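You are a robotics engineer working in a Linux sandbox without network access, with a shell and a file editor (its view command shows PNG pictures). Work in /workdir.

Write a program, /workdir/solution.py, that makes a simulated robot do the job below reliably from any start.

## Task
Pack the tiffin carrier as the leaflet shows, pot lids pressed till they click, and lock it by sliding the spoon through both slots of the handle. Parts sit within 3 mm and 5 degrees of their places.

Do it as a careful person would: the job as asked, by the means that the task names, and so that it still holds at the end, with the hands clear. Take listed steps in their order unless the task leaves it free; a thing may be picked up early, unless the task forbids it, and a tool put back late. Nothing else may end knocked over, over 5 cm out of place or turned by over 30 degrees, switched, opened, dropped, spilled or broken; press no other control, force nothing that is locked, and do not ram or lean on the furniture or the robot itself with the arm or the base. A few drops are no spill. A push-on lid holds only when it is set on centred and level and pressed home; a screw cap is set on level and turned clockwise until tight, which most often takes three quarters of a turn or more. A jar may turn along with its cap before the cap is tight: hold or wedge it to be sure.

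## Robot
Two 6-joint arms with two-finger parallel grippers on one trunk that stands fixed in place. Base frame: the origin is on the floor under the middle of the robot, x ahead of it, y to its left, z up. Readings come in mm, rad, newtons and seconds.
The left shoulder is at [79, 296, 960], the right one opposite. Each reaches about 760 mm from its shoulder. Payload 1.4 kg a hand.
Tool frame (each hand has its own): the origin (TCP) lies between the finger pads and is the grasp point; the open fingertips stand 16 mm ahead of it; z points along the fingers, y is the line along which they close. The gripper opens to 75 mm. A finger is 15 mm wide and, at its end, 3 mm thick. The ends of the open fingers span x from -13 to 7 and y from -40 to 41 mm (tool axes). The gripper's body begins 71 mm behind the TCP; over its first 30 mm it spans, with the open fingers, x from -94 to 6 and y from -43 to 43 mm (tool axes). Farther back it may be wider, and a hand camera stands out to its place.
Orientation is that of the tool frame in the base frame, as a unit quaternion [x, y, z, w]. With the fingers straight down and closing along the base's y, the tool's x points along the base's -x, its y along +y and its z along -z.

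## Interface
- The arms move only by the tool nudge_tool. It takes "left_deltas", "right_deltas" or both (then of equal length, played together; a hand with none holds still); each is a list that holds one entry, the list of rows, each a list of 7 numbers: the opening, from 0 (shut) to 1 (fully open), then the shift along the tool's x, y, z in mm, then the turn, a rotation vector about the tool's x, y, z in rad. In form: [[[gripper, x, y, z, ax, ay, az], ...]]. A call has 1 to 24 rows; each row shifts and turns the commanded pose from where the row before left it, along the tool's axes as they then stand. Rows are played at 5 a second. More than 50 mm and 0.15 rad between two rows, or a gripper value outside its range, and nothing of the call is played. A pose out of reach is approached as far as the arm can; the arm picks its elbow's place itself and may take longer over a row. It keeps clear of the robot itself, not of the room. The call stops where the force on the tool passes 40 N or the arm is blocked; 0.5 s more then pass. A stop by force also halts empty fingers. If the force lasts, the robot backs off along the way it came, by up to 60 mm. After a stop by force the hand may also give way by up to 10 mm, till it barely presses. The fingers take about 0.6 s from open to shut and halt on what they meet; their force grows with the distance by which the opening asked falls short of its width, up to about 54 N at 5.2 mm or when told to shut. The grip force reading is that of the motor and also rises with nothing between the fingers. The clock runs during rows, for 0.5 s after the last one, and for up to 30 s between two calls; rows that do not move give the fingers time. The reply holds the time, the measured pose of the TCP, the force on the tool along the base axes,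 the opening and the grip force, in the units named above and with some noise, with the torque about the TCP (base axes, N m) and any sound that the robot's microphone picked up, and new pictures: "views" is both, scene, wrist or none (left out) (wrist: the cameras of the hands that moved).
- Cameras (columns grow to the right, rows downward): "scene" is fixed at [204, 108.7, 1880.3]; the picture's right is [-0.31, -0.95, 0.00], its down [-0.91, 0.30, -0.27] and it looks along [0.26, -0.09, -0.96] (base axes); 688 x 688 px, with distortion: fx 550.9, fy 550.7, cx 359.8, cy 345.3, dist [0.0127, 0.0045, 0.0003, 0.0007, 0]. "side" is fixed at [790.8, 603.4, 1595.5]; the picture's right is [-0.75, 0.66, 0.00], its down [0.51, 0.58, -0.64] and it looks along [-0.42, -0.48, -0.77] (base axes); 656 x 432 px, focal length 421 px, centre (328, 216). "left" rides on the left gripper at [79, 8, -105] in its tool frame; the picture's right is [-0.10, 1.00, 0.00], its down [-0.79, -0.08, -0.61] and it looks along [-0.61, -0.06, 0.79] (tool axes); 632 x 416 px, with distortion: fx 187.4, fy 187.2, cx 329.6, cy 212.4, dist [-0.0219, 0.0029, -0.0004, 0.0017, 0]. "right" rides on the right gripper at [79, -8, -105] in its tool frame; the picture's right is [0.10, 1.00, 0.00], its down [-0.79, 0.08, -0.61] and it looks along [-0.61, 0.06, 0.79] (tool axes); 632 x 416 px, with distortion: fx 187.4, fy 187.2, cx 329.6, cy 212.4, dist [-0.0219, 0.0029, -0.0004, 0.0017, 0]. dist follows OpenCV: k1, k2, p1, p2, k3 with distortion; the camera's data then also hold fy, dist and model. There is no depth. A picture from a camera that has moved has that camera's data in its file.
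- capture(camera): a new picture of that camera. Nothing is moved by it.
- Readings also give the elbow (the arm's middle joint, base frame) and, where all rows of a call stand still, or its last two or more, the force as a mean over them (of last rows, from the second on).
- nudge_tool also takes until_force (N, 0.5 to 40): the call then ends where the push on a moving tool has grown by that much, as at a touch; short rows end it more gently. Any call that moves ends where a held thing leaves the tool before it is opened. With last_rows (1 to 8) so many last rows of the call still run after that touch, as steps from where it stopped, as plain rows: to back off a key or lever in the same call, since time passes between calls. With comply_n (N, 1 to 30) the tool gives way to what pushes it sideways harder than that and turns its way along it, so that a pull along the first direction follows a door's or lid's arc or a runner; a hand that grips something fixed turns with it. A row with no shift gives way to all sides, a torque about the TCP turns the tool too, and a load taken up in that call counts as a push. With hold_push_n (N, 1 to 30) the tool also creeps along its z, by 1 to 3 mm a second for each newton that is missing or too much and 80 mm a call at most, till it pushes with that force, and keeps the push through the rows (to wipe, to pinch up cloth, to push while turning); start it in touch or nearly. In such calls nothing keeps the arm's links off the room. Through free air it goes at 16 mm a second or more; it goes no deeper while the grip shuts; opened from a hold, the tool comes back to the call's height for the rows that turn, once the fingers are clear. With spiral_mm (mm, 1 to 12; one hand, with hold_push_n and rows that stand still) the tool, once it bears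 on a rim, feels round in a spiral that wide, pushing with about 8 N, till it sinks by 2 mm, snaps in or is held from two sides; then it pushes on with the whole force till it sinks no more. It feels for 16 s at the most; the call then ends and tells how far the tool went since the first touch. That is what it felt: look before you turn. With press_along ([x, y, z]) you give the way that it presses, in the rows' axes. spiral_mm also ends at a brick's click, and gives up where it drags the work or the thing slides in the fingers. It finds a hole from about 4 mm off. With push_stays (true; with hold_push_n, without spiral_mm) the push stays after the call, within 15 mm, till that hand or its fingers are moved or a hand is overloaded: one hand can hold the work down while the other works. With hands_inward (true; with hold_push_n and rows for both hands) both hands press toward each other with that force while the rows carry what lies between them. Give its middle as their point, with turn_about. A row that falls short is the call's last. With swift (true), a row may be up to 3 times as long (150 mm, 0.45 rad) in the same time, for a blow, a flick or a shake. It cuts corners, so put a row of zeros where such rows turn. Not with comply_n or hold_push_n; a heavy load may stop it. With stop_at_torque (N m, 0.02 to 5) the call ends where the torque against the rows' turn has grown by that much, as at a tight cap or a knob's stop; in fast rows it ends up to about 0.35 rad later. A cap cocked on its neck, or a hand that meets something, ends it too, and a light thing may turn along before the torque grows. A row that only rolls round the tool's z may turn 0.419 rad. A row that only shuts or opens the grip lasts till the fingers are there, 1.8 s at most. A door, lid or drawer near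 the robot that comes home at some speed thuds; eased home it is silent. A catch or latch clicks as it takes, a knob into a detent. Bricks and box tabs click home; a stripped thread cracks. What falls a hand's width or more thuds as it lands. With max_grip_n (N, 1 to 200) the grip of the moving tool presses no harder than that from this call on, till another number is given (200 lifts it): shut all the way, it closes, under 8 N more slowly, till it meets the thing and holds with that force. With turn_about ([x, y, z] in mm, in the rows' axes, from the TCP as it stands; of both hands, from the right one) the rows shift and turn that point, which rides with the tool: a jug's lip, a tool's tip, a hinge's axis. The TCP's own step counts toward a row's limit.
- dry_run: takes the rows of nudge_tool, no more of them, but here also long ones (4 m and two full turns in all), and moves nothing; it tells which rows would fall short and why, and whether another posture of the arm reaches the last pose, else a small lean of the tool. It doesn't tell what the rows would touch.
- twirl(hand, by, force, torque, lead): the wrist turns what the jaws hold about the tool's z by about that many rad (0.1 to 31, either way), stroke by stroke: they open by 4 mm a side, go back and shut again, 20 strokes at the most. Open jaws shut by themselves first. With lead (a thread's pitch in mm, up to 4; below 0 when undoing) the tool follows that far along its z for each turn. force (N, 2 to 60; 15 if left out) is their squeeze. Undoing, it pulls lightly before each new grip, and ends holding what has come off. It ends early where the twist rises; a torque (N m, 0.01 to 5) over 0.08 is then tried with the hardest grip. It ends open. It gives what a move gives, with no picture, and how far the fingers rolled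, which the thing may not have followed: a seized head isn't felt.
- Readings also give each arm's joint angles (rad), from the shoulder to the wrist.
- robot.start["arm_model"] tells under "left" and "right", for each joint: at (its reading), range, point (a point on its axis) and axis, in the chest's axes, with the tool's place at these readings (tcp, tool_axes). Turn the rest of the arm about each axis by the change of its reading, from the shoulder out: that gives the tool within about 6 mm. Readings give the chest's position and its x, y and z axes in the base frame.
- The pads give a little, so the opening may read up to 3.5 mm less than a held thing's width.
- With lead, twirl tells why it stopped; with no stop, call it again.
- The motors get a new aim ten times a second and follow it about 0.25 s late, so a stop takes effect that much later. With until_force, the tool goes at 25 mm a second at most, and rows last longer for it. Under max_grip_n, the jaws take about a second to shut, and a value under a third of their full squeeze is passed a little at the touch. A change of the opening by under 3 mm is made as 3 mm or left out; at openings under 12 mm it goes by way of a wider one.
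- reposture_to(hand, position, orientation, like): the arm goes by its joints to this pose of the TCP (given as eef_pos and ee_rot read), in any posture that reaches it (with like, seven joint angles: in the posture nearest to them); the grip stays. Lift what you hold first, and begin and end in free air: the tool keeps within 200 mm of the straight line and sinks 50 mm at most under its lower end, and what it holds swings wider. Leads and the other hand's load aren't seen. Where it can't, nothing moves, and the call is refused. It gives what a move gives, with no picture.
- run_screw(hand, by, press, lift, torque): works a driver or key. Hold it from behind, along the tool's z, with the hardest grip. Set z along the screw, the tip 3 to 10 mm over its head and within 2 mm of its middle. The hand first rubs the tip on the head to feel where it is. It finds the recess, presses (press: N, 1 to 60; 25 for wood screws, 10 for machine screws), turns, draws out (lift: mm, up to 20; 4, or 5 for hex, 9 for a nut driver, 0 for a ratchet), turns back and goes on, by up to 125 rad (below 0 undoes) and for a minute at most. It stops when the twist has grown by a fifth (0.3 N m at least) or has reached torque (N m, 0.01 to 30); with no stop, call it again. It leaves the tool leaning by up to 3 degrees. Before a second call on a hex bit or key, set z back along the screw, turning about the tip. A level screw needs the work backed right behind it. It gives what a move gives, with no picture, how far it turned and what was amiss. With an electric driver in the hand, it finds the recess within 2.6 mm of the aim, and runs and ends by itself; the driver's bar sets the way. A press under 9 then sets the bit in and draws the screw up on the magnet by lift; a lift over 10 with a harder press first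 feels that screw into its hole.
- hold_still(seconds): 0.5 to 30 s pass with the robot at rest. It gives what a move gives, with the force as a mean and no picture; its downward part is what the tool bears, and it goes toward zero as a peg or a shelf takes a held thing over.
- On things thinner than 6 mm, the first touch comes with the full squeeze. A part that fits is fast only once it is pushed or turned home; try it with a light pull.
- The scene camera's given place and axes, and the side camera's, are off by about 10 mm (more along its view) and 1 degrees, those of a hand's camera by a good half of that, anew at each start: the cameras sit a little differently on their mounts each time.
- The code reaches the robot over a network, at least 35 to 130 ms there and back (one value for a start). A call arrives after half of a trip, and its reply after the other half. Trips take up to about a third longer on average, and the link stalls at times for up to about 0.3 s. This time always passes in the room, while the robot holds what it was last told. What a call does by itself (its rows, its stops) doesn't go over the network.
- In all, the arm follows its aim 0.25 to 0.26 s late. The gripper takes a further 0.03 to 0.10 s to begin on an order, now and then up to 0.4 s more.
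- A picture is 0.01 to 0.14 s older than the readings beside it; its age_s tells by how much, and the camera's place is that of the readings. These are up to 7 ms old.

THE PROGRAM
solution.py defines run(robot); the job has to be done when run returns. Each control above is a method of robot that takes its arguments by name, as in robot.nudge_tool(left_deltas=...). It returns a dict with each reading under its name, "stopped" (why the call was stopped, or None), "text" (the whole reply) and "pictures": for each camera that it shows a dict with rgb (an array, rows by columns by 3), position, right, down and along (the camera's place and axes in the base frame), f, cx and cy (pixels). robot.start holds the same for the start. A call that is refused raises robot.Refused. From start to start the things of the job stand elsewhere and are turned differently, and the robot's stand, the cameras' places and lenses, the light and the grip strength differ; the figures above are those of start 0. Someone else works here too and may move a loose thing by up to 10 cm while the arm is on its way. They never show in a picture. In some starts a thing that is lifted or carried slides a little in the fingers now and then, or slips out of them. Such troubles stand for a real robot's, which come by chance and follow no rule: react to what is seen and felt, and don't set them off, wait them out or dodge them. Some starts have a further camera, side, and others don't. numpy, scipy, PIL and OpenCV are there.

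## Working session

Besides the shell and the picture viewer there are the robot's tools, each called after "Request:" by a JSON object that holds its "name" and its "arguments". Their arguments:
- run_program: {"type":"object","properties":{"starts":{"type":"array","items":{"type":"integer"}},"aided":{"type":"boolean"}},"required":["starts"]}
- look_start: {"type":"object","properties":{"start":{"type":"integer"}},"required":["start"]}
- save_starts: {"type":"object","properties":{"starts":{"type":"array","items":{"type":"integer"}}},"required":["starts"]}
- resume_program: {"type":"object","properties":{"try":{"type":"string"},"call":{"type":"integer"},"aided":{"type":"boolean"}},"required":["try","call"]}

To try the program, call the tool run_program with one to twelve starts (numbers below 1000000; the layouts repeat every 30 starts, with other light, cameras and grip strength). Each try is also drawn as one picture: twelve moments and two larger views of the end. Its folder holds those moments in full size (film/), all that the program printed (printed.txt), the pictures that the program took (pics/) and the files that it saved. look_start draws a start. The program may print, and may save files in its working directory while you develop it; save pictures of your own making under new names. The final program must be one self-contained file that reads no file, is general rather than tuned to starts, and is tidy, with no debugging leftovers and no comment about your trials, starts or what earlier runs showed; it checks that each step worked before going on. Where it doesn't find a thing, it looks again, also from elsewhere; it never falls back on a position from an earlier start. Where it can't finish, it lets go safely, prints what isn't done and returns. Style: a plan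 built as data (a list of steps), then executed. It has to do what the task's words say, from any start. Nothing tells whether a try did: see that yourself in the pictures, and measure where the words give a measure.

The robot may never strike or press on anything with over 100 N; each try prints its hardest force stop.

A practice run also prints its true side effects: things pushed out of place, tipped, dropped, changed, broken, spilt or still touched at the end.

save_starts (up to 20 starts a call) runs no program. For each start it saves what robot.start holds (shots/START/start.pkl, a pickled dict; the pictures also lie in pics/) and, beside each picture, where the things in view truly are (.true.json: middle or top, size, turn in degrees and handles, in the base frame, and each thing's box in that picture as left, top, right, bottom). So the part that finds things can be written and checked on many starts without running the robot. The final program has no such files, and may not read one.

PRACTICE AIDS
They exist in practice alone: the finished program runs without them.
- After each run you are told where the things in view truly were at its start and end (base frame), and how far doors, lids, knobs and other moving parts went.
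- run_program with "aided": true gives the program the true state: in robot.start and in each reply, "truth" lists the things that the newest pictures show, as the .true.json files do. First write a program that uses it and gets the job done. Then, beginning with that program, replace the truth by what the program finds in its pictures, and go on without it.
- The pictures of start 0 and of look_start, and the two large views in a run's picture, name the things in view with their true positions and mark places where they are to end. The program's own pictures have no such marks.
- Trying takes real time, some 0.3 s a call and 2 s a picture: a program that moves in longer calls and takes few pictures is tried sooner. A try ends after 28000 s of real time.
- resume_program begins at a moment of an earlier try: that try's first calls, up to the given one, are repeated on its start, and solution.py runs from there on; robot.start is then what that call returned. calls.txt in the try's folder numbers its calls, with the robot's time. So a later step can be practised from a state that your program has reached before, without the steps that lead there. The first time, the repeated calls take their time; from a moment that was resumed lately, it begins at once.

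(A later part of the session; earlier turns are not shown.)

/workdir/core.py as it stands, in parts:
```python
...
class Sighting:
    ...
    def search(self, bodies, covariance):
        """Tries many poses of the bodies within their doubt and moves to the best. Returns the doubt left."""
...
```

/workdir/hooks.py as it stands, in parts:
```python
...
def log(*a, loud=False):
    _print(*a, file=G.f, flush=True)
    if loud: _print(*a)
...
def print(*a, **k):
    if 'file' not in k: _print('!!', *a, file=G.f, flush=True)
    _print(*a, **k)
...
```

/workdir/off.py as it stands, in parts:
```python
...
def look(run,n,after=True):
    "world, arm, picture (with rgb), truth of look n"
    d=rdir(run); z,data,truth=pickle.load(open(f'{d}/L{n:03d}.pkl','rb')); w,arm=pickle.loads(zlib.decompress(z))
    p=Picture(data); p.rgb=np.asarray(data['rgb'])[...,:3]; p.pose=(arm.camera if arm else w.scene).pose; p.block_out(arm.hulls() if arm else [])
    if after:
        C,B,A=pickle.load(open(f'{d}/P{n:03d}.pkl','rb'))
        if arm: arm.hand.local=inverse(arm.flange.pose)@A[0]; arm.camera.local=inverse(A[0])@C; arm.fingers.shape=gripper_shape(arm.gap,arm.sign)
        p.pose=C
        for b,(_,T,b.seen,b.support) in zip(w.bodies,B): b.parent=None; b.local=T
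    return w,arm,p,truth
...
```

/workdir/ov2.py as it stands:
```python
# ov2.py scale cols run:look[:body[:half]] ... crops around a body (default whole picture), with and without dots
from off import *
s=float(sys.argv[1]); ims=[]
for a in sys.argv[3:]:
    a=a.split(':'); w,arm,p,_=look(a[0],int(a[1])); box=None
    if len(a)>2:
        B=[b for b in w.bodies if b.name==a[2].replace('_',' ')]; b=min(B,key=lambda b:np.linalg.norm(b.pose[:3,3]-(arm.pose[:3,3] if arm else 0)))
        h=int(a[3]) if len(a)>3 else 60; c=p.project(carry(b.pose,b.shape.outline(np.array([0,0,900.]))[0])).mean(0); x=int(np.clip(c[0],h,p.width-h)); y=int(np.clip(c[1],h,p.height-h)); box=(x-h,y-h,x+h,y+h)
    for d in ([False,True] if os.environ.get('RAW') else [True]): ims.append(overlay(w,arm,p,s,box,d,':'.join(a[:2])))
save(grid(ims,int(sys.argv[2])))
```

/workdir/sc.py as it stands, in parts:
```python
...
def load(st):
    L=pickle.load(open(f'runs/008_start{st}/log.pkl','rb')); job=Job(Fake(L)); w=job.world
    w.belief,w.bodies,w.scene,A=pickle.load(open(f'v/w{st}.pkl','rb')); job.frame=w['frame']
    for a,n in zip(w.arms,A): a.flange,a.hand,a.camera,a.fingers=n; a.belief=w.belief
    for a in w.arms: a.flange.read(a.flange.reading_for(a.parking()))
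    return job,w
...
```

```bash
cd /workdir; cat > tilt.py <<'E'
# tilt.py runs: per part, true tilt on arrival, at the last call before release, and the in-hand corrections by vision
import sys,re,glob,collections
out=collections.defaultdict(list)
for f in sorted(sum((glob.glob(f'runs/{r}*/log.txt') for r in sys.argv[1:]),[])):
    name=None; T=[]; looked=None
    for l in open(f):
        m=re.match(r' WAY (.*) (left|right) cost',l)
        if m: name=m.group(1); T=[]; looked=None
        m=re.search(r'^   c\d+ .* T\[.* t(\d+)\]',l)
        if m: T.append(int(m.group(1)))
        if l.startswith('  LOOK') and T and looked is None: looked=len(T)
        if l.startswith('  MISFIT') and looked: out[name].append('%d>%d'%(T[looked-1],max(T[looked:looked+4] or [0]))); looked=None
for k,v in out.items(): print(k,' '.join(v))
E
python3 tilt.py 024 026; grep -h 'TRUE .*laddoo' runs/026*/log.txt | awk '{gsub(/[\[\]]/,""); print $2,$4,$5,$6,"goal",$(NF-2),$(NF-1)}' | paste - - - - ; python3 lg.py 026_start43 12 13 | cut -c1-150 | tail -28
```

```text
red tin 1>1 1>1 1>1 2>1 1>1 0>1 1>1 1>1 0>1 1>1 1>1 0>0 2>1
pot 1>1 1>2 0>1 1>2 0>1 0>2 0>1 1>4 1>1 1>8 0>1 0>1 1>1 0>1 1>7 1>2 1>0 2>1 0>1 0>1 1>1 0>1 1>1 0>1 0>1 1>2 0>1 1>1 0>1 1>1 0>1 1>1 0>1 1>1 1>1 2>0 0>1
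green tin 1>1 1>1 0>1 2>1 0>0 0>1 0>1 1>1 1>1 1>1 2>7 1>1
divider 1>2 1>2 0>1 1>3 4>4 1>2 0>1 1>1 2>5 2>2 3>3 1>2
orange laddoo 1>1 1>1 1>1 1>1 1>1 0>1 1>1 1>1 5>5 5>6 1>2 1>1 1>1 1>2 1>1 1>1 1>1 1>1 1>1 2>1 2>3 2>2 1>1 1>1
white laddoo 0>0 1>1 1>2 1>1 1>1 1>2 1>1 1>1 5>4 3>4 2>2 1>1 1>1 1>1 1>2 1>2 1>1 1>1 1>1 2>2 3>3 3>3 1>1 1>2
roll 1>2 0>1 9>10 4>8 2>1 4>4 2>3 1>1 2>1 1>1 1>0 5>5 2>2 1>1 4>4 4>4 2>1 1>2 1>1 4>5 2>2 3>4 1>1 5>5 2>2
carrier lid 1>1 1>1 1>1 1>1 1>1 0>1 1>1 0>1 2>2 1>1
handle 1>1 1>2 0>1 1>1 1>1 1>1 0>2 1>1 1>1
spoon 0>1 0>0 0>1 0>1 0>0 0>1 0>1 1>1
yellow tin 0>0
orange -0.0 35.1 -6.0 goal 0.0 35.0	orange 0.0 -35.1 -6.0 goal 0.0 -35.0	white 38.0 -2.1 -6.0 goal 35.0 0.0	white -34.8 -1.0 -6.0 goal -35.0 0.0
orange 0.5 36.1 -7.0 goal 0.0 35.0	orange 2.5 -35.3 -6.0 goal 0.0 -35.0	white 37.1 0.4 -7.0 goal 35.0 0.0	white -32.9 2.3 -6.0 goal -35.0 0.0
orange -0.8 34.7 -6.0 goal 0.0 35.0	orange -0.1 -34.9 -7.0 goal 0.0 -35.0	white 34.2 -1.3 -6.0 goal 35.0 0.0	white -37.1 0.7 -7.0 goal -35.0 0.0
orange -1.0 36.5 -7.0 goal 0.0 35.0	orange -0.4 -34.7 -6.0 goal 0.0 -35.0	white 33.5 0.4 -6.0 goal 35.0 0.0	white -33.7 0.6 -7.0 goal -35.0 0.0
orange 1.0 34.7 -8.0 goal 0.0 35.0	orange 0.7 -44.5 -4.0 goal 0.0 -35.0	white 36.5 0.3 -7.0 goal 35.0 0.0	white -34.9 2.0 -7.0 goal -35.0 0.0
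orange -1.0 33.0 -7.0 goal 0.0 35.0	orange 0.0 -33.0 -6.0 goal 0.0 -35.0	white 34.0 0.0 -6.0 goal 35.0 0.0	white -33.0 2.0 -7.0 goal -35.0 0.0
c322 r3 [540.4 -101.7 895.5] lag [1.0 0.6 -0.3] 0.2 F [2 1 -1] g42.1
LOOK 74 c323 r h[0.7 -0.2 0.7] fg0.51  | frame 530 s0.33 d[0.6 -1.7 0 0 0 0.7] | orange laddoo 48 s0.15 d[0.8 -0.4 0.1 0 0 0]
LOOK 75 c323 r h[0.1 0 0] fg0.51  | orange laddoo 48 s0.44 d[1.4 0 0.2 0 0 0]
MISFIT orange laddoo [2.7 0] [0.8 2.6 -0.6 0.1 0 79.9]
FRAME [539.4 -129.9 758.2 0.2 0.2 169.9] | divider [-1.0 0.4 61.0 1.0 -3.9 179.4] T[554 -117 838 y-10 t3] | orange laddoo [-2.3 -36.4 58.4 1.3 2.4 -10
TRUE orange laddoo [1.0 34.7 -8.0] yaw -11 tilt 3 basetilt 3 est [0.8 2.6 -0.6 0.1 0 79.9] goal [0 35.0 3.4]
STEP 13 orange laddoo call 323
WAY orange laddoo right cost 17.1 drop 20 from [ 623.1 -432.2  758.8] pick h10 p30 r-10 put h-10 p30 r-13 grip [-4.7  1.9 28.7]
c324 r15 [619.0 -419.9 843.0] lag [-1.0 -1.2 -1.2] 0.6 F [-6 0 -1] g42.1
c325 r1 [618.0 -419.6 841.8] lag [0 -1.5 0] 0.4 F [2 -0 -1] g49.2
LOOK 76 c326 r h[0.2 0.1 0.3] fg0.56  | orange laddoo 144 s0.46 d[-0.3 0.1 0 0 0 0]
c327 r3 [618.7 -424.7 814.5] lag [-0.7 -1.0 -1.1] 0.3 F [-3 1 0] g49.2
c328 r2 [618.5 -431.7 787.6] lag [-1.2 -0.1 -1.2] 0.2 F [-0 0 1] g49.2
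c329 r2 [618.2 -431.1 786.5] lag [-0.9 -0.7 -0.1] 0.2 F [2 0 1] g36.8
c330 r4 [616.0 -430.8 839.0] lag [1.1 -0.5 1.4] 0.3 F [-5 1 -2] g36.8 T[638 -415 829 y-1 t1]
c331 r18 [529.8 -160.4 914.2] lag [1.6 1.0 -0.7] 0.2 F [-5 -2 -1] g36.8 T[547 -147 906 y-21 t2]
LOOK 77 c332 r h[-0.2 0.7 -0.5] fg0.60  | frame 915 s0.39 d[-0.6 1.7 0 -0.1 0.1 -0.5] | orange laddoo 93 s0.46 d[-0.1 0.1 0.1 0 0 0]
c333 r1 [530.9 -160.1 913.8] lag [1.2 -0.7 -1.2] 0.5 F [-2 -1 -1] g36.8 T[548 -148 905 y-21 t2]
c334 r3 [531.1 -162.8 883.3] lag [0.9 -0.1 -1.5] 0.4 F [0 0 1] g36.8 T[549 -151 874 y-22 t2]
LOOK 78 c335 r h[0.1 0 0] fg0.60  | orange laddoo 93 s0.46 d[-0.1 0 0.1 0 0 0]
c336 r2 [530.3 -163.4 866.9] lag [1.6 0.4 -0.4] 0.4 F [4 2 -0] g36.8 T[548 -152 858 y-22 t2]
c337 r1 [531.0 -163.2 867.1] lag [0.9 0.2 -0.6] 0.2 F [-3 -1 -0] g41.6
c338 r3 [532.6 -156.7 895.3] lag [1.0 0 0.4] 0.3 F [-3 -2 -0] g41.6
LOOK 79 c339 r h[-0.2 -0.9 0.5] fg0.66
LOOK 80 c339 r h[-0.1 -0.2 0.1] fg0.66
MISFIT orange laddoo [1.1 0] [-0.7 0.2 -0.8 -0.1 0 -0.2]
FRAME [539.6 -130.8 758.2 0 0 169.4] | orange laddoo [-3.0 -34.9 58.6 1.3 2.5 -100.2] T[561 -82 836 y69 t3] | orange laddoo [-1.1 36.0 61.2 0.8 -4.0 1
TRUE orange laddoo [0.7 -44.5 -4.0] yaw 79 tilt 35 basetilt 2 est [-0.7 0.2 -0.8 -0.1 0 -0.2] goal [0 -35.0 3.4]
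```

```bash
cd /workdir; for d in runs/024* runs/026*; do echo $d $(grep -h 'MISFIT .*tin\|MISFIT carrier' $d/log.txt | cut -d' ' -f4- | sed 's/ tin//; s/ lid//; s/\[[^]]*\] \[/[/; s/ [-0-9.]*\]/]/' | paste -sd' ') $(grep -h 'TRUE green\|TRUE carrier' $d/log.txt | grep -o '\[[^]]*\] yaw [-0-9]* tilt [0-9]*' | sed 's/yaw [-0-9]* //'); done; python3 lg.py 026_start43 10 10 | cut -c1-190 | tail -24
```

```text
runs/024_start0 red [-1.0 -0.8 0.6 0.3 0.0] green [0.1 1.1 1.4 1.0 0.7] yellow [0.8 0.4 1.7 -0.7 -0.5] carrier [0.2 -0.8 0.0 0.0 0.3] [0.8 1.2 51.0] tilt 1 [-0.6 -2.2 83.0] tilt 1
runs/024_start13 red [0.6 1.1 0.7 0.0 -0.3] green [-0.1 0.4 1.1 0.0 1.4] yellow [1.2 0.2 1.4 -0.1 -1.5] carrier [0.6 0.1 0.3 0.0 0.1] [0.2 -1.0 51.0] tilt 1 [1.0 0.2 84.0] tilt 1
runs/024_start2 red [1.9 0.1 0.2 0.1 -0.2] green [0.6 0.6 1.8 -0.7 1.4] yellow [0.4 0.4 1.4 0.7 -0.0] carrier [-0.1 0.4 -0.0 -0.2 0.2] [0.0 1.4 51.0] tilt 1 [-0.7 0.7 83.0] tilt 1
runs/024_start22 red [-0.8 -0.1 -0.3 -0.5 -0.4] green [0.5 0.8 0.5 1.1 -1.3] yellow [0.8 0.8 1.2 -1.4 1.0] carrier [-0.7 -0.1 0.1 -0.1 0.2] [-0.0 0.0 51.0] tilt 1 [-2.0 -1.0 83.0] tilt 1
runs/024_start3 red [3.1 0.4 0.9 -0.2 -0.3] green [0.7 1.3 3.3 3.6 0.1] yellow [1.7 -0.5 3.9 -1.1 -2.2] [-0.2 1.0 54.0] tilt 4
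runs/024_start9 red [1.1 0.2 0.4 0.1 -0.2] green [0.0 -0.8 1.2 -0.1 1.8] yellow [0.3 -0.0 1.3 -1.1 -1.3] carrier [-1.1 0.6 0.1 -0.0 0.3] [-0.3 -1.4 51.0] tilt 1 [1.4 -0.4 83.0] tilt 1
runs/026_start30
runs/026_start31 red [1.5 0.1 0.5 -0.2 -0.4] green [1.9 1.4 0.9 -0.5 0.0] yellow [0.9 0.3 0.3 0.1 0.0] carrier [-0.1 0.0 0.3 -0.1 0.1] [0.3 -0.9 50.0] tilt 0 [-0.3 -2.2 83.0] tilt 0
runs/026_start32
runs/026_start33 red [1.1 -0.5 -0.3 -0.0 0.0] green [-1.4 -0.1 0.7 -0.4 -1.6] yellow [-0.9 -1.0 0.8 1.2 0.9] [-1.1 -0.9 51.0] tilt 1
runs/026_start34 red [1.3 0.6 0.1 0.0 -0.3]
runs/026_start35 red [2.5 0.1 2.1 -0.1 -0.0] green [1.7 0.7 3.1 -1.3 -0.3] yellow [2.2 2.1 3.0 0.9 0.9] yellow [0.3 0.2 3.3 0.6 -0.3] carrier [-0.3 -0.5 0.3 -0.1 -0.2] [0.7 1.2 51.0] tilt 1 [-1.8 -1.3 83.0] tilt 1
runs/026_start37 red [1.0 0.7 -0.2 0.1 0.1] green [1.7 0.2 1.1 -1.6 0.3] yellow [1.0 -0.5 1.1 -0.7 -0.5] carrier [-1.0 1.1 0.0 -0.2 0.1] [0.2 -1.0 51.0] tilt 1 [-2.0 -0.4 83.0] tilt 1
runs/026_start39
runs/026_start43 red [2.9 1.6 0.9 -0.0 -0.1] green [1.3 -1.5 3.4 0.4 -3.7] yellow [2.5 2.2 3.4 0.7 -3.8] yellow [2.0 0.1 3.3 -2.2 -0.2] carrier [-0.8 -0.1 -0.5 -0.2 0.4] [0.3 -2.0 53.0] tilt 3 [-1.3 1.8 84.0] tilt 2
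runs/026_start52 red [-0.4 0.1 -0.1 -0.4 -0.2] green [-1.0 -0.2 1.9 -1.2 1.4] yellow [0.9 -0.2 1.9 0.7 -0.7] carrier [-1.5 0.3 -0.6 -0.2 -0.6] [1.0 -1.0 51.0] tilt 1 [-1.0 0.0 84.0] tilt 1
c264 l15 [407.2 -143.2 986.5] lag [2.4 -2.5 2.5] 1.1 F [-3 4 -2] g3.2 T[476 -101 966 y-105 t2]
LOOK 58 c265 l h[0.8 -0.3 -1.9] fg0.54  | green tin 1195 s0.34 d[-1.1 1.5 -4.8 -4.3 -3.9 -3.2]
c266 l2 [406.8 -141.1 987.1] lag [1.1 -2.6 6.2] 1.7 F [2 -1 -0] g3.2 T[476 -99 965 y-101 t5]
c267 l1 [404.4 -141.7 989.2] lag [2.3 -2.7 6.4] 1.7 F [-1 2 -3] g3.2 T[474 -99 968 y-101 t6]
c268 l3 [443.1 -151.5 990.9] lag [2.9 -1.8 4.8] 1.5 F [-3 4 -2] g3.2 T[511 -110 970 y-101 t6]
c269 l3 [482.9 -159.2 991.4] lag [3.0 -2.6 4.1] 1.2 F [-3 2 -2] g3.2 T[551 -117 971 y-101 t7]
c270 l1 [484.3 -159.5 990.8] lag [1.7 -2.6 4.0] 1.0 F [-2 2 -2] g3.2 T[552 -118 970 y-101 t7]
LOOK 59 c271 l h[-0.1 -1.0 -0.4] fg0.55  | green tin 1193 s0.36 d[0 -1.1 0.2 -0.6 0.2 -0.2]
c272 l2 [484.8 -159.6 971.0] lag [1.2 -2.0 2.0] 0.8 F [4 -4 0] g3.2 T[554 -118 949 y-101 t6]
c273 l1 [484.0 -160.9 969.9] lag [1.3 -0.4 1.6] 0.6 F [5 -4 -1] g3.2 T[555 -118 948 y-101 t7]
c274 l1 [485.2 -159.4 969.4] lag [0.1 -0.7 1.4] 0.4 F [3 -3 -1] g3.2 T[555 -118 948 y-101 t7]
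c275 l1 [484.7 -159.7 969.2] lag [-0.3 -0.2 1.3] 0.4 F [1 0 -1] g3.2 T[554 -118 948 y-101 t7]
LOOK 60 c276 l h[-0.1 -0.2 -0.2] fg0.55  | green tin 1179 s0.35 d[-0.5 0.4 0.2 -0.3 0.2 -0.4]
c277 l4 [484.3 -159.2 928.0] lag [-0.6 -0.5 -1.4] 0.8 F [1 -0 -1] g3.2 T[554 -118 907 y-101 t7]
c278 l4 [482.9 -160.7 882.3] lag [-0.2 1.1 -1.8] 1.0 F [1 -1 0] g3.2 T[554 -117 861 y-100 t7]
c279 l1 [483.5 -159.4 880.5] lag [-0.8 1.0 -0.6] 0.9 F [-1 0 1] g3.2 T[554 -117 859 y-100 t6]
LOOK 61 c280 l h[-0.2 0 0] fg0.58  | green tin 1177 s0.35 d[0.6 -2.1 0.1 -0.3 0.2 1.1] | frame 617 s0.48 d[1.1 -1.0 0 0 0 1.2]
c281 l1 [483.2 -159.3 870.4] lag [-1.2 0.4 -1.9] 0.7 F [1 -1 2] g3.2 T[553 -117 848 y-100 t6]
c282 l1 [482.9 -159.3 870.2] lag [-0.9 0.4 -1.7] 0.4 F [-1 -0 1] g16.3
c283 l3 [481.9 -157.9 896.1] lag [0.7 -0.3 2.6] 0.3 F [-0 0 -1] g16.3
LOOK 62 c284 l h[1.1 -0.5 0.2] fg0.64  | green tin 1273 s0.47 d[-1.2 2.5 2.4 2.4 0.3 0.3]
MISFIT green tin [3.9 2.5] [1.3 -1.5 3.4 0.4 -3.7 -179.4]
FRAME [540.3 -130 758.3 0.1 0.1 169.0] | pot lid [-35.3 -1.4 35.2 -1.2 0.5 -169.7]  | green tin [-1.3 1.5 57.1 2.4 0.3 0.6] T[554 -117 844 y-100 t3]
TRUE green tin [0.3 -2.0 53.0] yaw 0 tilt 3 basetilt 0 est [1.3 -1.5 3.4 0.4 -3.7 -179.4] goal [0 0 53.7]
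```

```bash
cd /workdir; export OMP_NUM_THREADS=1; python3 lg.py 026_start43 10 10 | cut -c1-190 | head -14; python3 lg.py 024_start3 9 9 | grep 'WAY\|LOOK' | cut -c1-200;  RAW=1 python3 ov2.py 1.25 2 026_start43:58 026_start31:55
```

```text
STEP 10 green tin call 255
WAY green tin left cost 2.8 drop 0 from [621.9 232.1 758.9] pick h-51 p50 r0 put h-63 p50 r-0 grip [48.4 41.9 51.6]
c256 l3 [571.0 188.3 865.3] lag [1.1 2.4 0.4] 0.3 F [3 0 -1] g39.8
c257 l1 [571.1 189.6 866.2] lag [1.0 1.1 -0.5] 0.2 F [-1 -0 0] g23.0
LOOK 57 c258 l h[-1.0 0 0] fg0.57  | green tin 1076 s0.45 d[-0.2 0.1 0.1 0.1 -0.1 -1.5]
c259 l3 [571.9 191.7 840.2] lag [0.5 0.7 -1.5] 0.2 F [0 -0 2] g23.0
c260 l3 [571.9 193.5 810.3] lag [0.5 -0.5 -0.9] 0.4 F [-4 0 1] g23.0
c261 l1 [572.2 191.8 811.0] lag [0.3 0.1 -1.5] 0.3 F [-4 0 1] g23.0
c262 l2 [572.0 192.1 810.8] lag [0.5 -0.2 -1.3] 0.4 F [0 0 1] g3.2
c263 l4 [567.9 193.0 859.8] lag [4.3 -0.8 4.9] 1.5 F [0 -1 -3] g3.2 T[628 246 836 y-93 t1]
c264 l15 [407.2 -143.2 986.5] lag [2.4 -2.5 2.5] 1.1 F [-3 4 -2] g3.2 T[476 -101 966 y-105 t2]
LOOK 58 c265 l h[0.8 -0.3 -1.9] fg0.54  | green tin 1195 s0.34 d[-1.1 1.5 -4.8 -4.3 -3.9 -3.2]
c266 l2 [406.8 -141.1 987.1] lag [1.1 -2.6 6.2] 1.7 F [2 -1 -0] g3.2 T[476 -99 965 y-101 t5]
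c267 l1 [404.4 -141.7 989.2] lag [2.3 -2.7 6.4] 1.7 F [-1 2 -3] g3.2 T[474 -99 968 y-101 t6]
WAY green tin left cost 1.2 drop 0 from [647.5 407.1 758.9] pick h-47 p40 r1 put h-49 p40 r-0 grip [50.  40.  52.8]
LOOK 114 c706 l h[0.1 1.1 -0.8] fg0.52  | green tin 1269 s0.39 d[-0.6 0.5 0.1 0.2 0 -1.8]
LOOK 115 c708 l h[-0.6 -0.1 0] fg0.53  | green tin 1231 s0.38 d[0 -1.4 0.1 0.1 0 0.1]
LOOK 116 c717 l h[0.2 0 0.1] fg0.48  | green tin 1154 s0.44 d[-0.8 0.3 2.4 -1.0 0.7 -1.1]
LOOK 117 c723 l h[0.1 0.2 0.2] fg0.43  | green tin 1149 s0.43 d[0.1 0 0 0 0 -0.2]
LOOK 118 c725 l h[0.2 0 0.1] fg0.42  | green tin 1130 s0.43 d[-0.1 0 0.1 0.1 0.1 -0.2]
LOOK 119 c725 l h[0 0 0] fg0.42  | green tin 1130 s0.43 d[0 0 0 0 0 -0.1]
LOOK 120 c729 l h[0.1 -0.3 0.3] fg0.44  | green tin 1135 s0.39 d[0 -0.2 -0.2 -0.2 -0.1 0] | frame 314 s0.35 d[-0.4 -0.2 -0.1 0.1 -0.1 1.2]
LOOK 121 c729 l h[0 -0.1 0] fg0.44
LOOK 122 c734 l h[0.6 -0.5 0.3] fg0.44  | green tin 1133 s0.39 d[-0.3 -0.2 0.5 -0.4 0.2 -0.2]
LOOK 123 c740 l h[0.1 1.2 0.5] fg0.45  | green tin 1129 s0.40 d[0 -0.3 0 -0.2 -0.1 -0.1] | frame 267 s0.38 d[-0.1 -1.3 0 0 0 -0.5]
LOOK 124 c746 l h[0.1 0.1 -0.2] fg0.43  | green tin 1132 s0.38 d[0.1 0 -0.1 0 -0.1 -0.2]
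LOOK 125 c746 l h[0 0.1 -0.1] fg0.43  | green tin 1133 s0.38 d[0 0 0 0 0 -0.1]
LOOK 126 c754 l h[0.4 -0.4 0.2] fg0.44  | green tin 1132 s0.39 d[0 0.1 0 -0.1 -0.1 -0.2]
LOOK 127 c779 scene  | green tin 660 s0.49 d[1.9 1.1 0 0 0 -2.1]
LOOK 128 c781 l h[-0.9 -0.9 -0.1] fg0.47
WAY green tin left cost 1.4 drop 0 from [651.7 406.3 759. ] pick h-36 p50 r0 put h-41 p50 r-0 grip [-40.4 -49.7  51.6]
LOOK 129 c785 l h[-0.2 0.5 -0.3] fg0.52  | green tin 1195 s0.37 d[0.3 -0.3 0 0.1 0 -2.7]
LOOK 130 c787 l h[0 -0.1 -0.1] fg0.51  | green tin 1094 s0.35 d[-0.2 2.1 0.1 0 0 -0.2]
LOOK 131 c793 l h[0.2 -0.4 0.1] fg0.42  | green tin 1121 s0.44 d[4.2 -4.2 0.7 -0.4 -0.8 -2.1]
LOOK 132 c798 l h[0 0.2 0.1] fg0.46  | green tin 1123 s0.45 d[0 0.1 0 0.1 0 0.1]
LOOK 133 c800 l h[-0.2 -0.3 -0.2] fg0.46  | green tin 1091 s0.45 d[0 0.1 0 0 0 0.2]
LOOK 134 c800 l h[0 -0.1 0] fg0.46  | green tin 1091 s0.46 d[0 0 0 0 0 0.1]
LOOK 135 c804 l h[1.2 0.7 0.6] fg0.47  | green tin 1091 s0.42 d[0 0.1 -0.1 0 0 0.1]
LOOK 136 c804 l h[0 0 0] fg0.47
LOOK 137 c810 l h[0.4 -0.8 0] fg0.45  | green tin 1090 s0.42 d[0.6 -0.3 0.1 -0.2 -0.4 0] | frame 339 s0.32 d[2.0 0.7 0 0 0 -2.3]
LOOK 138 c810 l h[0 -0.1 0.1] fg0.45  | green tin 1087 s0.42 d[0 0 0 0 0 0.1]
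LOOK 139 c817 l h[-0.2 1.0 0.2] fg0.44  | green tin 1100 s0.44 d[0.5 -0.3 -0.1 -0.2 -0.3 -0.1] | frame 363 s0.33 d[0.7 -0.6 0 0 0 -1.5]
LOOK 140 c817 l h[0 0.1 0] fg0.44  | green tin 1100 s0.44 d[0 0 0 0 0 0.1]
LOOK 141 c824 l h[0.7 0.5 0.5] fg0.45  | green tin 1096 s0.43 d[0.5 -0.3 -0.1 -0.2 -0.2 0]
LOOK 142 c824 l h[0 0.1 0] fg0.45  | green tin 1096 s0.43 d[0 0 0 0 0 0.1]
LOOK 143 c834 l h[0.1 0.4 0] fg0.46  | green tin 1091 s0.42 d[0.4 0 0.2 0.1 -0.3 0] | frame 321 s0.33 d[0.5 0.4 0 0 0 -1.0]
LOOK 144 c834 l h[0 0 0] fg0.46
LOOK 145 c845 l h[0.1 -0.3 0.2] fg0.41  | green tin 1286 s0.41 d[0.5 2.5 1.6 3.7 0.6 -0.2] | frame 585 s0.37 d[-0.9 0.2 0 0 -0.1 -2.6]
```

View /workdir/v/m0.png

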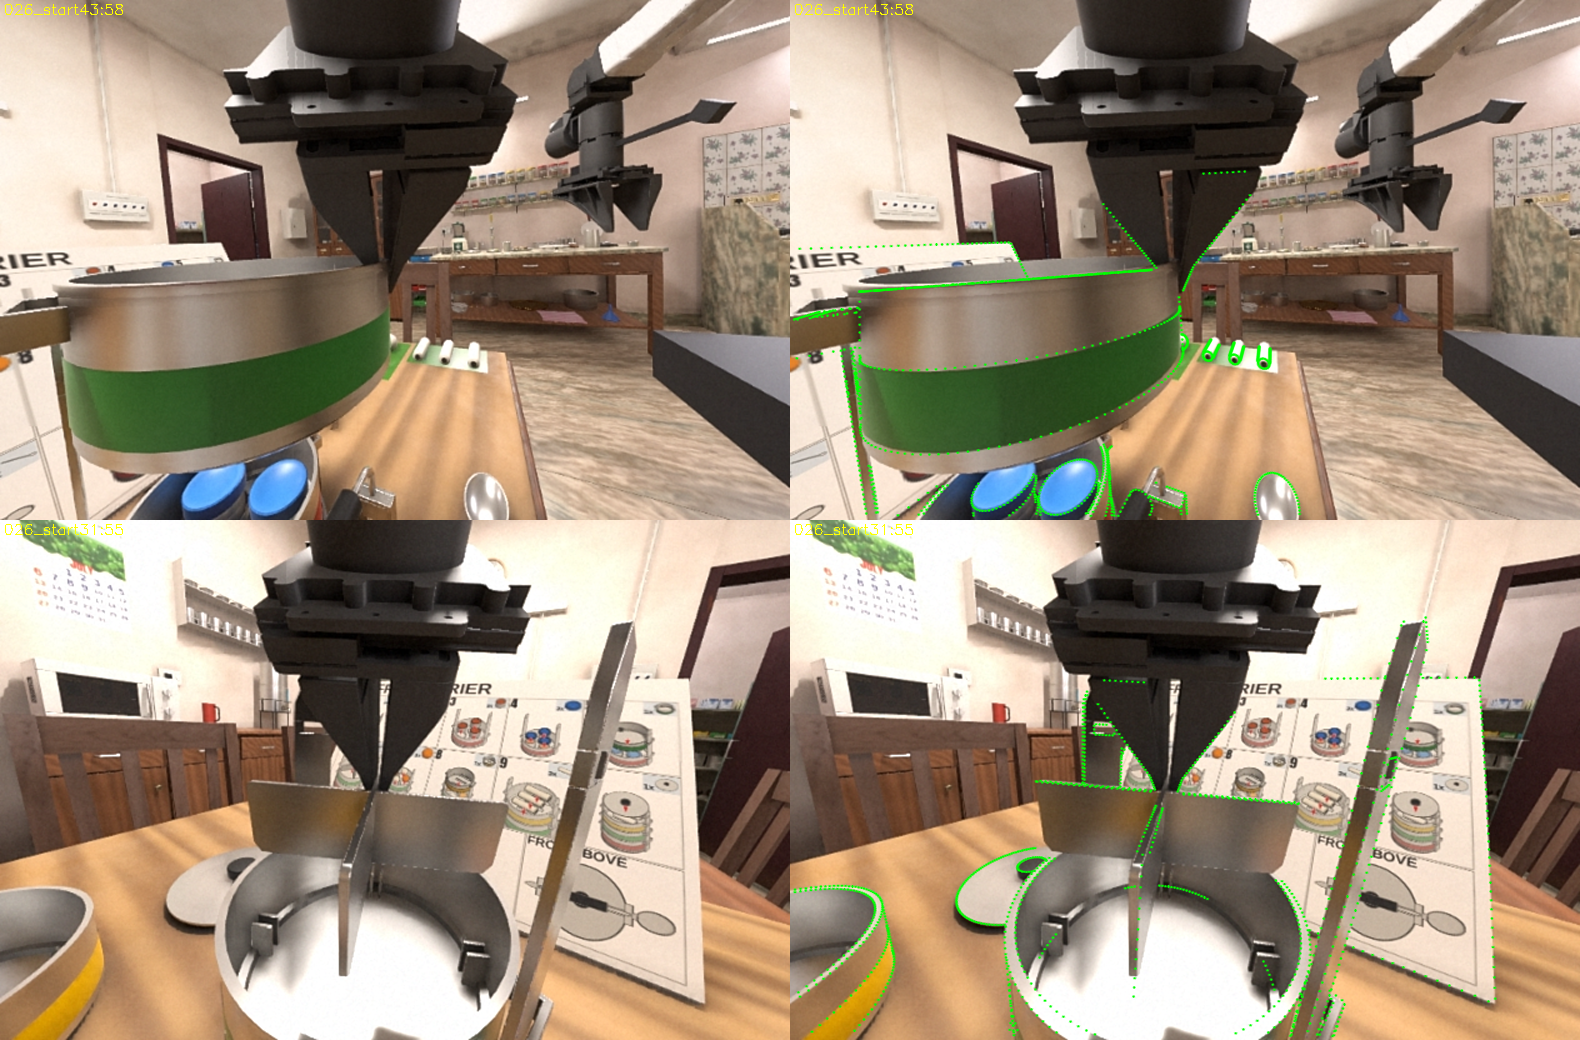

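```bash
cd /workdir; export OMP_NUM_THREADS=1; cat > lad.py <<'E'
# lad.py kind runs: true offsets from the goal before and after the release, in the axes of the hand's heading
import sys,re,glob,pickle,numpy as np
kind=sys.argv[1]; A=[]
for d in sorted(sum((glob.glob(f'runs/{r}*') for r in sys.argv[2:]),[])):
    last=None
    for l in open(d+'/log.txt'):
        m=re.match(r' WAY (.*) (left|right) cost ([\d.]+) drop (\d+).* put h(-?\d+) p(-?\d+) r(-?\d+)',l)
        if m: way=m.groups()
        m=re.search(r'^   c\d+ .* T\[(\S+) (\S+) (\S+) y',l)
        if m: last=np.array(m.groups(),float)
        m=re.match(r'  LOOK (\d+)',l)
        if m: n=int(m.group(1))
        m=re.match(r'  TRUE (.*'+kind+r') \[(\S+) (\S+) (\S+)\].* est \[(\S+) (\S+) .* goal \[(\S+) (\S+)',l)
        if m:
            truth=pickle.load(open(f'{d}/L{n:03d}.pkl','rb'))[2]; g=[t for t in truth if t['name']=='green tin']
            if not g: continue
            g=g[0]; a=np.radians((g['yaw']+180)%180-90); R=np.array([[np.cos(a),-np.sin(a)],[np.sin(a),np.cos(a)]]); v=np.array(m.groups()[1:],float)
            h=np.radians(float(way[4])); H=np.array([[np.cos(h),np.sin(h)],[-np.sin(h),np.cos(h)]])
            goal=np.array(g['centre'][:2])+R@v[5:7]; pre=H@(last[:2]-goal); post=H@R@(v[:2]-v[5:7]); A.append(np.r_[pre,post])
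            print(d[5:].replace('_start',':'),way[0][0],way[1][0],'d'+way[3],'h%s p%s r%s'%way[4:],v[5:7].astype(int),'pre %.1f %.1f post %.1f %.1f'%(*pre,*post),'tilt',g['tilt'])
A=np.array(A); ok=np.abs(A).max(1)<6; print(A[ok].mean(0).round(2),A[ok].std(0).round(2),(A[ok,2:]-A[ok,:2]).std(0).round(2))
E
python3 lad.py laddoo 024 026
```

```text
024:0 o r d24 h60 p41 r-10 [ 0 35] pre 2.9 0.2 post 2.9 0.2 tilt 1
024:0 o r d24 h-10 p51 r-9 [  0 -35] pre 1.8 -0.3 post 1.8 -0.3 tilt 1
024:0 w r d24 h-10 p50 r1 [35  0] pre 1.7 -0.0 post 1.7 -0.0 tilt 1
024:0 w r d24 h-10 p41 r1 [-35   0] pre 1.3 0.6 post 1.3 0.6 tilt 1
024:13 o r d24 h58 p49 r-10 [ 0 35] pre 1.4 -0.5 post 1.3 -0.5 tilt 1
024:13 o r d24 h-11 p30 r-11 [  0 -35] pre 0.8 0.3 post 1.7 1.4 tilt 1
024:13 w r d24 h-12 p40 r-1 [35  0] pre 0.7 1.0 post 0.7 1.1 tilt 1
024:13 w r d24 h-12 p40 r-1 [-35   0] pre 1.3 -0.6 post 1.3 -0.6 tilt 1
024:2 o r d24 h37 p41 r-10 [ 0 35] pre 0.3 0.2 post 0.4 0.3 tilt 1
024:2 o r d24 h68 p0 r-11 [  0 -35] pre -0.4 -0.0 post -0.4 -0.0 tilt 1
024:2 w r d16 h-42 p21 r1 [35  0] pre -0.3 0.9 post 0.4 0.2 tilt 1
024:2 w r d20 h-42 p20 r1 [-35   0] pre -0.4 -0.2 post -0.4 -0.2 tilt 1
024:22 o r d24 h80 p49 r-11 [ 0 35] pre 1.0 0.2 post 1.0 0.2 tilt 1
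024:22 o r d24 h-40 p51 r10 [  0 -35] pre 1.5 1.3 post 1.5 1.3 tilt 1
024:22 w r d24 h0 p50 r-1 [35  0] pre 0.0 1.0 post 0.0 1.0 tilt 1
024:22 w r d24 h-0 p41 r-1 [-35   0] pre 1.0 0.0 post 1.0 0.0 tilt 1
024:3 o r d24 h68 p44 r-10 [ 0 35] pre 0.4 -1.7 post -0.9 -1.2 tilt 5
024:3 o r d24 h-21 p50 r-6 [  0 -35] pre -1.2 2.9 post -2.0 -0.7 tilt 5
024:3 w r d24 h-12 p51 r5 [35  0] pre 1.5 -2.9 post 2.6 -2.6 tilt 5
024:3 w r d20 h-12 p31 r5 [-35   0] pre 3.4 -1.2 post 3.4 -1.2 tilt 5
024:9 o r d24 h37 p49 r-10 [ 0 35] pre 1.5 1.3 post 1.7 -0.0 tilt 1
024:9 o r d24 h-14 p49 r-11 [  0 -35] pre 1.1 1.6 post -0.8 -7.1 tilt 1
024:9 w r d24 h29 p39 r-10 [35  0] pre -0.0 0.6 post -0.5 -0.3 tilt 1
024:9 w r d24 h70 p39 r1 [-35   0] pre 1.9 -0.7 post 1.9 -0.7 tilt 1
026:31 o r d24 h59 p50 r-10 [ 0 35] pre -0.7 -0.5 post 0.1 0.0 tilt 0
026:31 o r d24 h-21 p40 r-10 [  0 -35] pre 0.0 -0.1 post 0.0 -0.1 tilt 0
026:31 w r d24 h-21 p50 r0 [35  0] pre 2.7 -1.1 post 3.0 -2.0 tilt 0
026:31 w r d24 h-21 p40 r0 [-35   0] pre 1.2 -0.6 post 0.2 -1.0 tilt 0
026:33 o r d24 h75 p49 r-10 [ 0 35] pre 1.2 -0.1 post 1.2 -0.1 tilt 1
026:33 o r d24 h-5 p50 r-11 [  0 -35] pre 2.5 1.1 post 2.5 0.1 tilt 1
026:33 w r d24 h15 p49 r-0 [35  0] pre 2.2 -0.0 post 2.1 -0.0 tilt 1
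026:33 w r d24 h4 p39 r-1 [-35   0] pre 2.1 2.3 post 2.1 2.3 tilt 1
026:35 o r d24 h67 p41 r-11 [ 0 35] pre -1.4 0.4 post -0.4 0.7 tilt 1
026:35 o r d24 h108 p0 r-11 [  0 -35] pre 0.1 0.1 post 0.1 0.0 tilt 1
026:35 w r d24 h-13 p41 r1 [35  0] pre -0.8 -1.3 post -0.8 -1.3 tilt 1
026:35 w r d20 h-12 p31 r1 [-35   0] pre -2.1 0.7 post -2.1 0.7 tilt 1
026:37 o r d24 h59 p50 r-11 [ 0 35] pre 1.1 1.4 post 1.1 1.5 tilt 1
026:37 o r d24 h-12 p41 r-10 [  0 -35] pre -0.2 -0.7 post -0.4 0.3 tilt 1
026:37 w r d24 h-11 p51 r-1 [35  0] pre -1.5 0.4 post -1.5 0.4 tilt 1
026:37 w r d24 h-12 p41 r-1 [-35   0] pre 0.3 0.4 post 1.3 0.6 tilt 1
026:43 o r d24 h70 p47 r-11 [ 0 35] pre -0.5 -0.1 post -0.1 -1.0 tilt 3
026:43 o r d20 h-10 p30 r-13 [  0 -35] pre 0.2 -0.5 post 0.7 -9.5 tilt 2
026:43 w r d24 h-1 p40 r-3 [35  0] pre 1.5 0.1 post 1.5 0.1 tilt 2
026:43 w r d24 h-11 p40 r-3 [-35   0] pre 0.1 2.0 post 0.1 2.0 tilt 2
026:52 o r d24 h70 p50 r-11 [ 0 35] pre -1.9 -0.7 post -2.2 0.3 tilt 1
026:52 o r d24 h1 p40 r-11 [  0 -35] pre 0.0 1.0 post 0.0 2.0 tilt 1
026:52 w r d24 h1 p50 r-1 [35  0] pre -1.0 0.0 post -1.0 0.0 tilt 1
026:52 w r d20 h0 p30 r-1 [-35   0] pre 2.0 1.0 post 2.0 2.0 tilt 1
[0.63 0.17 0.68 0.11] [1.29 1.02 1.36 1.01] [0.43 0.73]
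```

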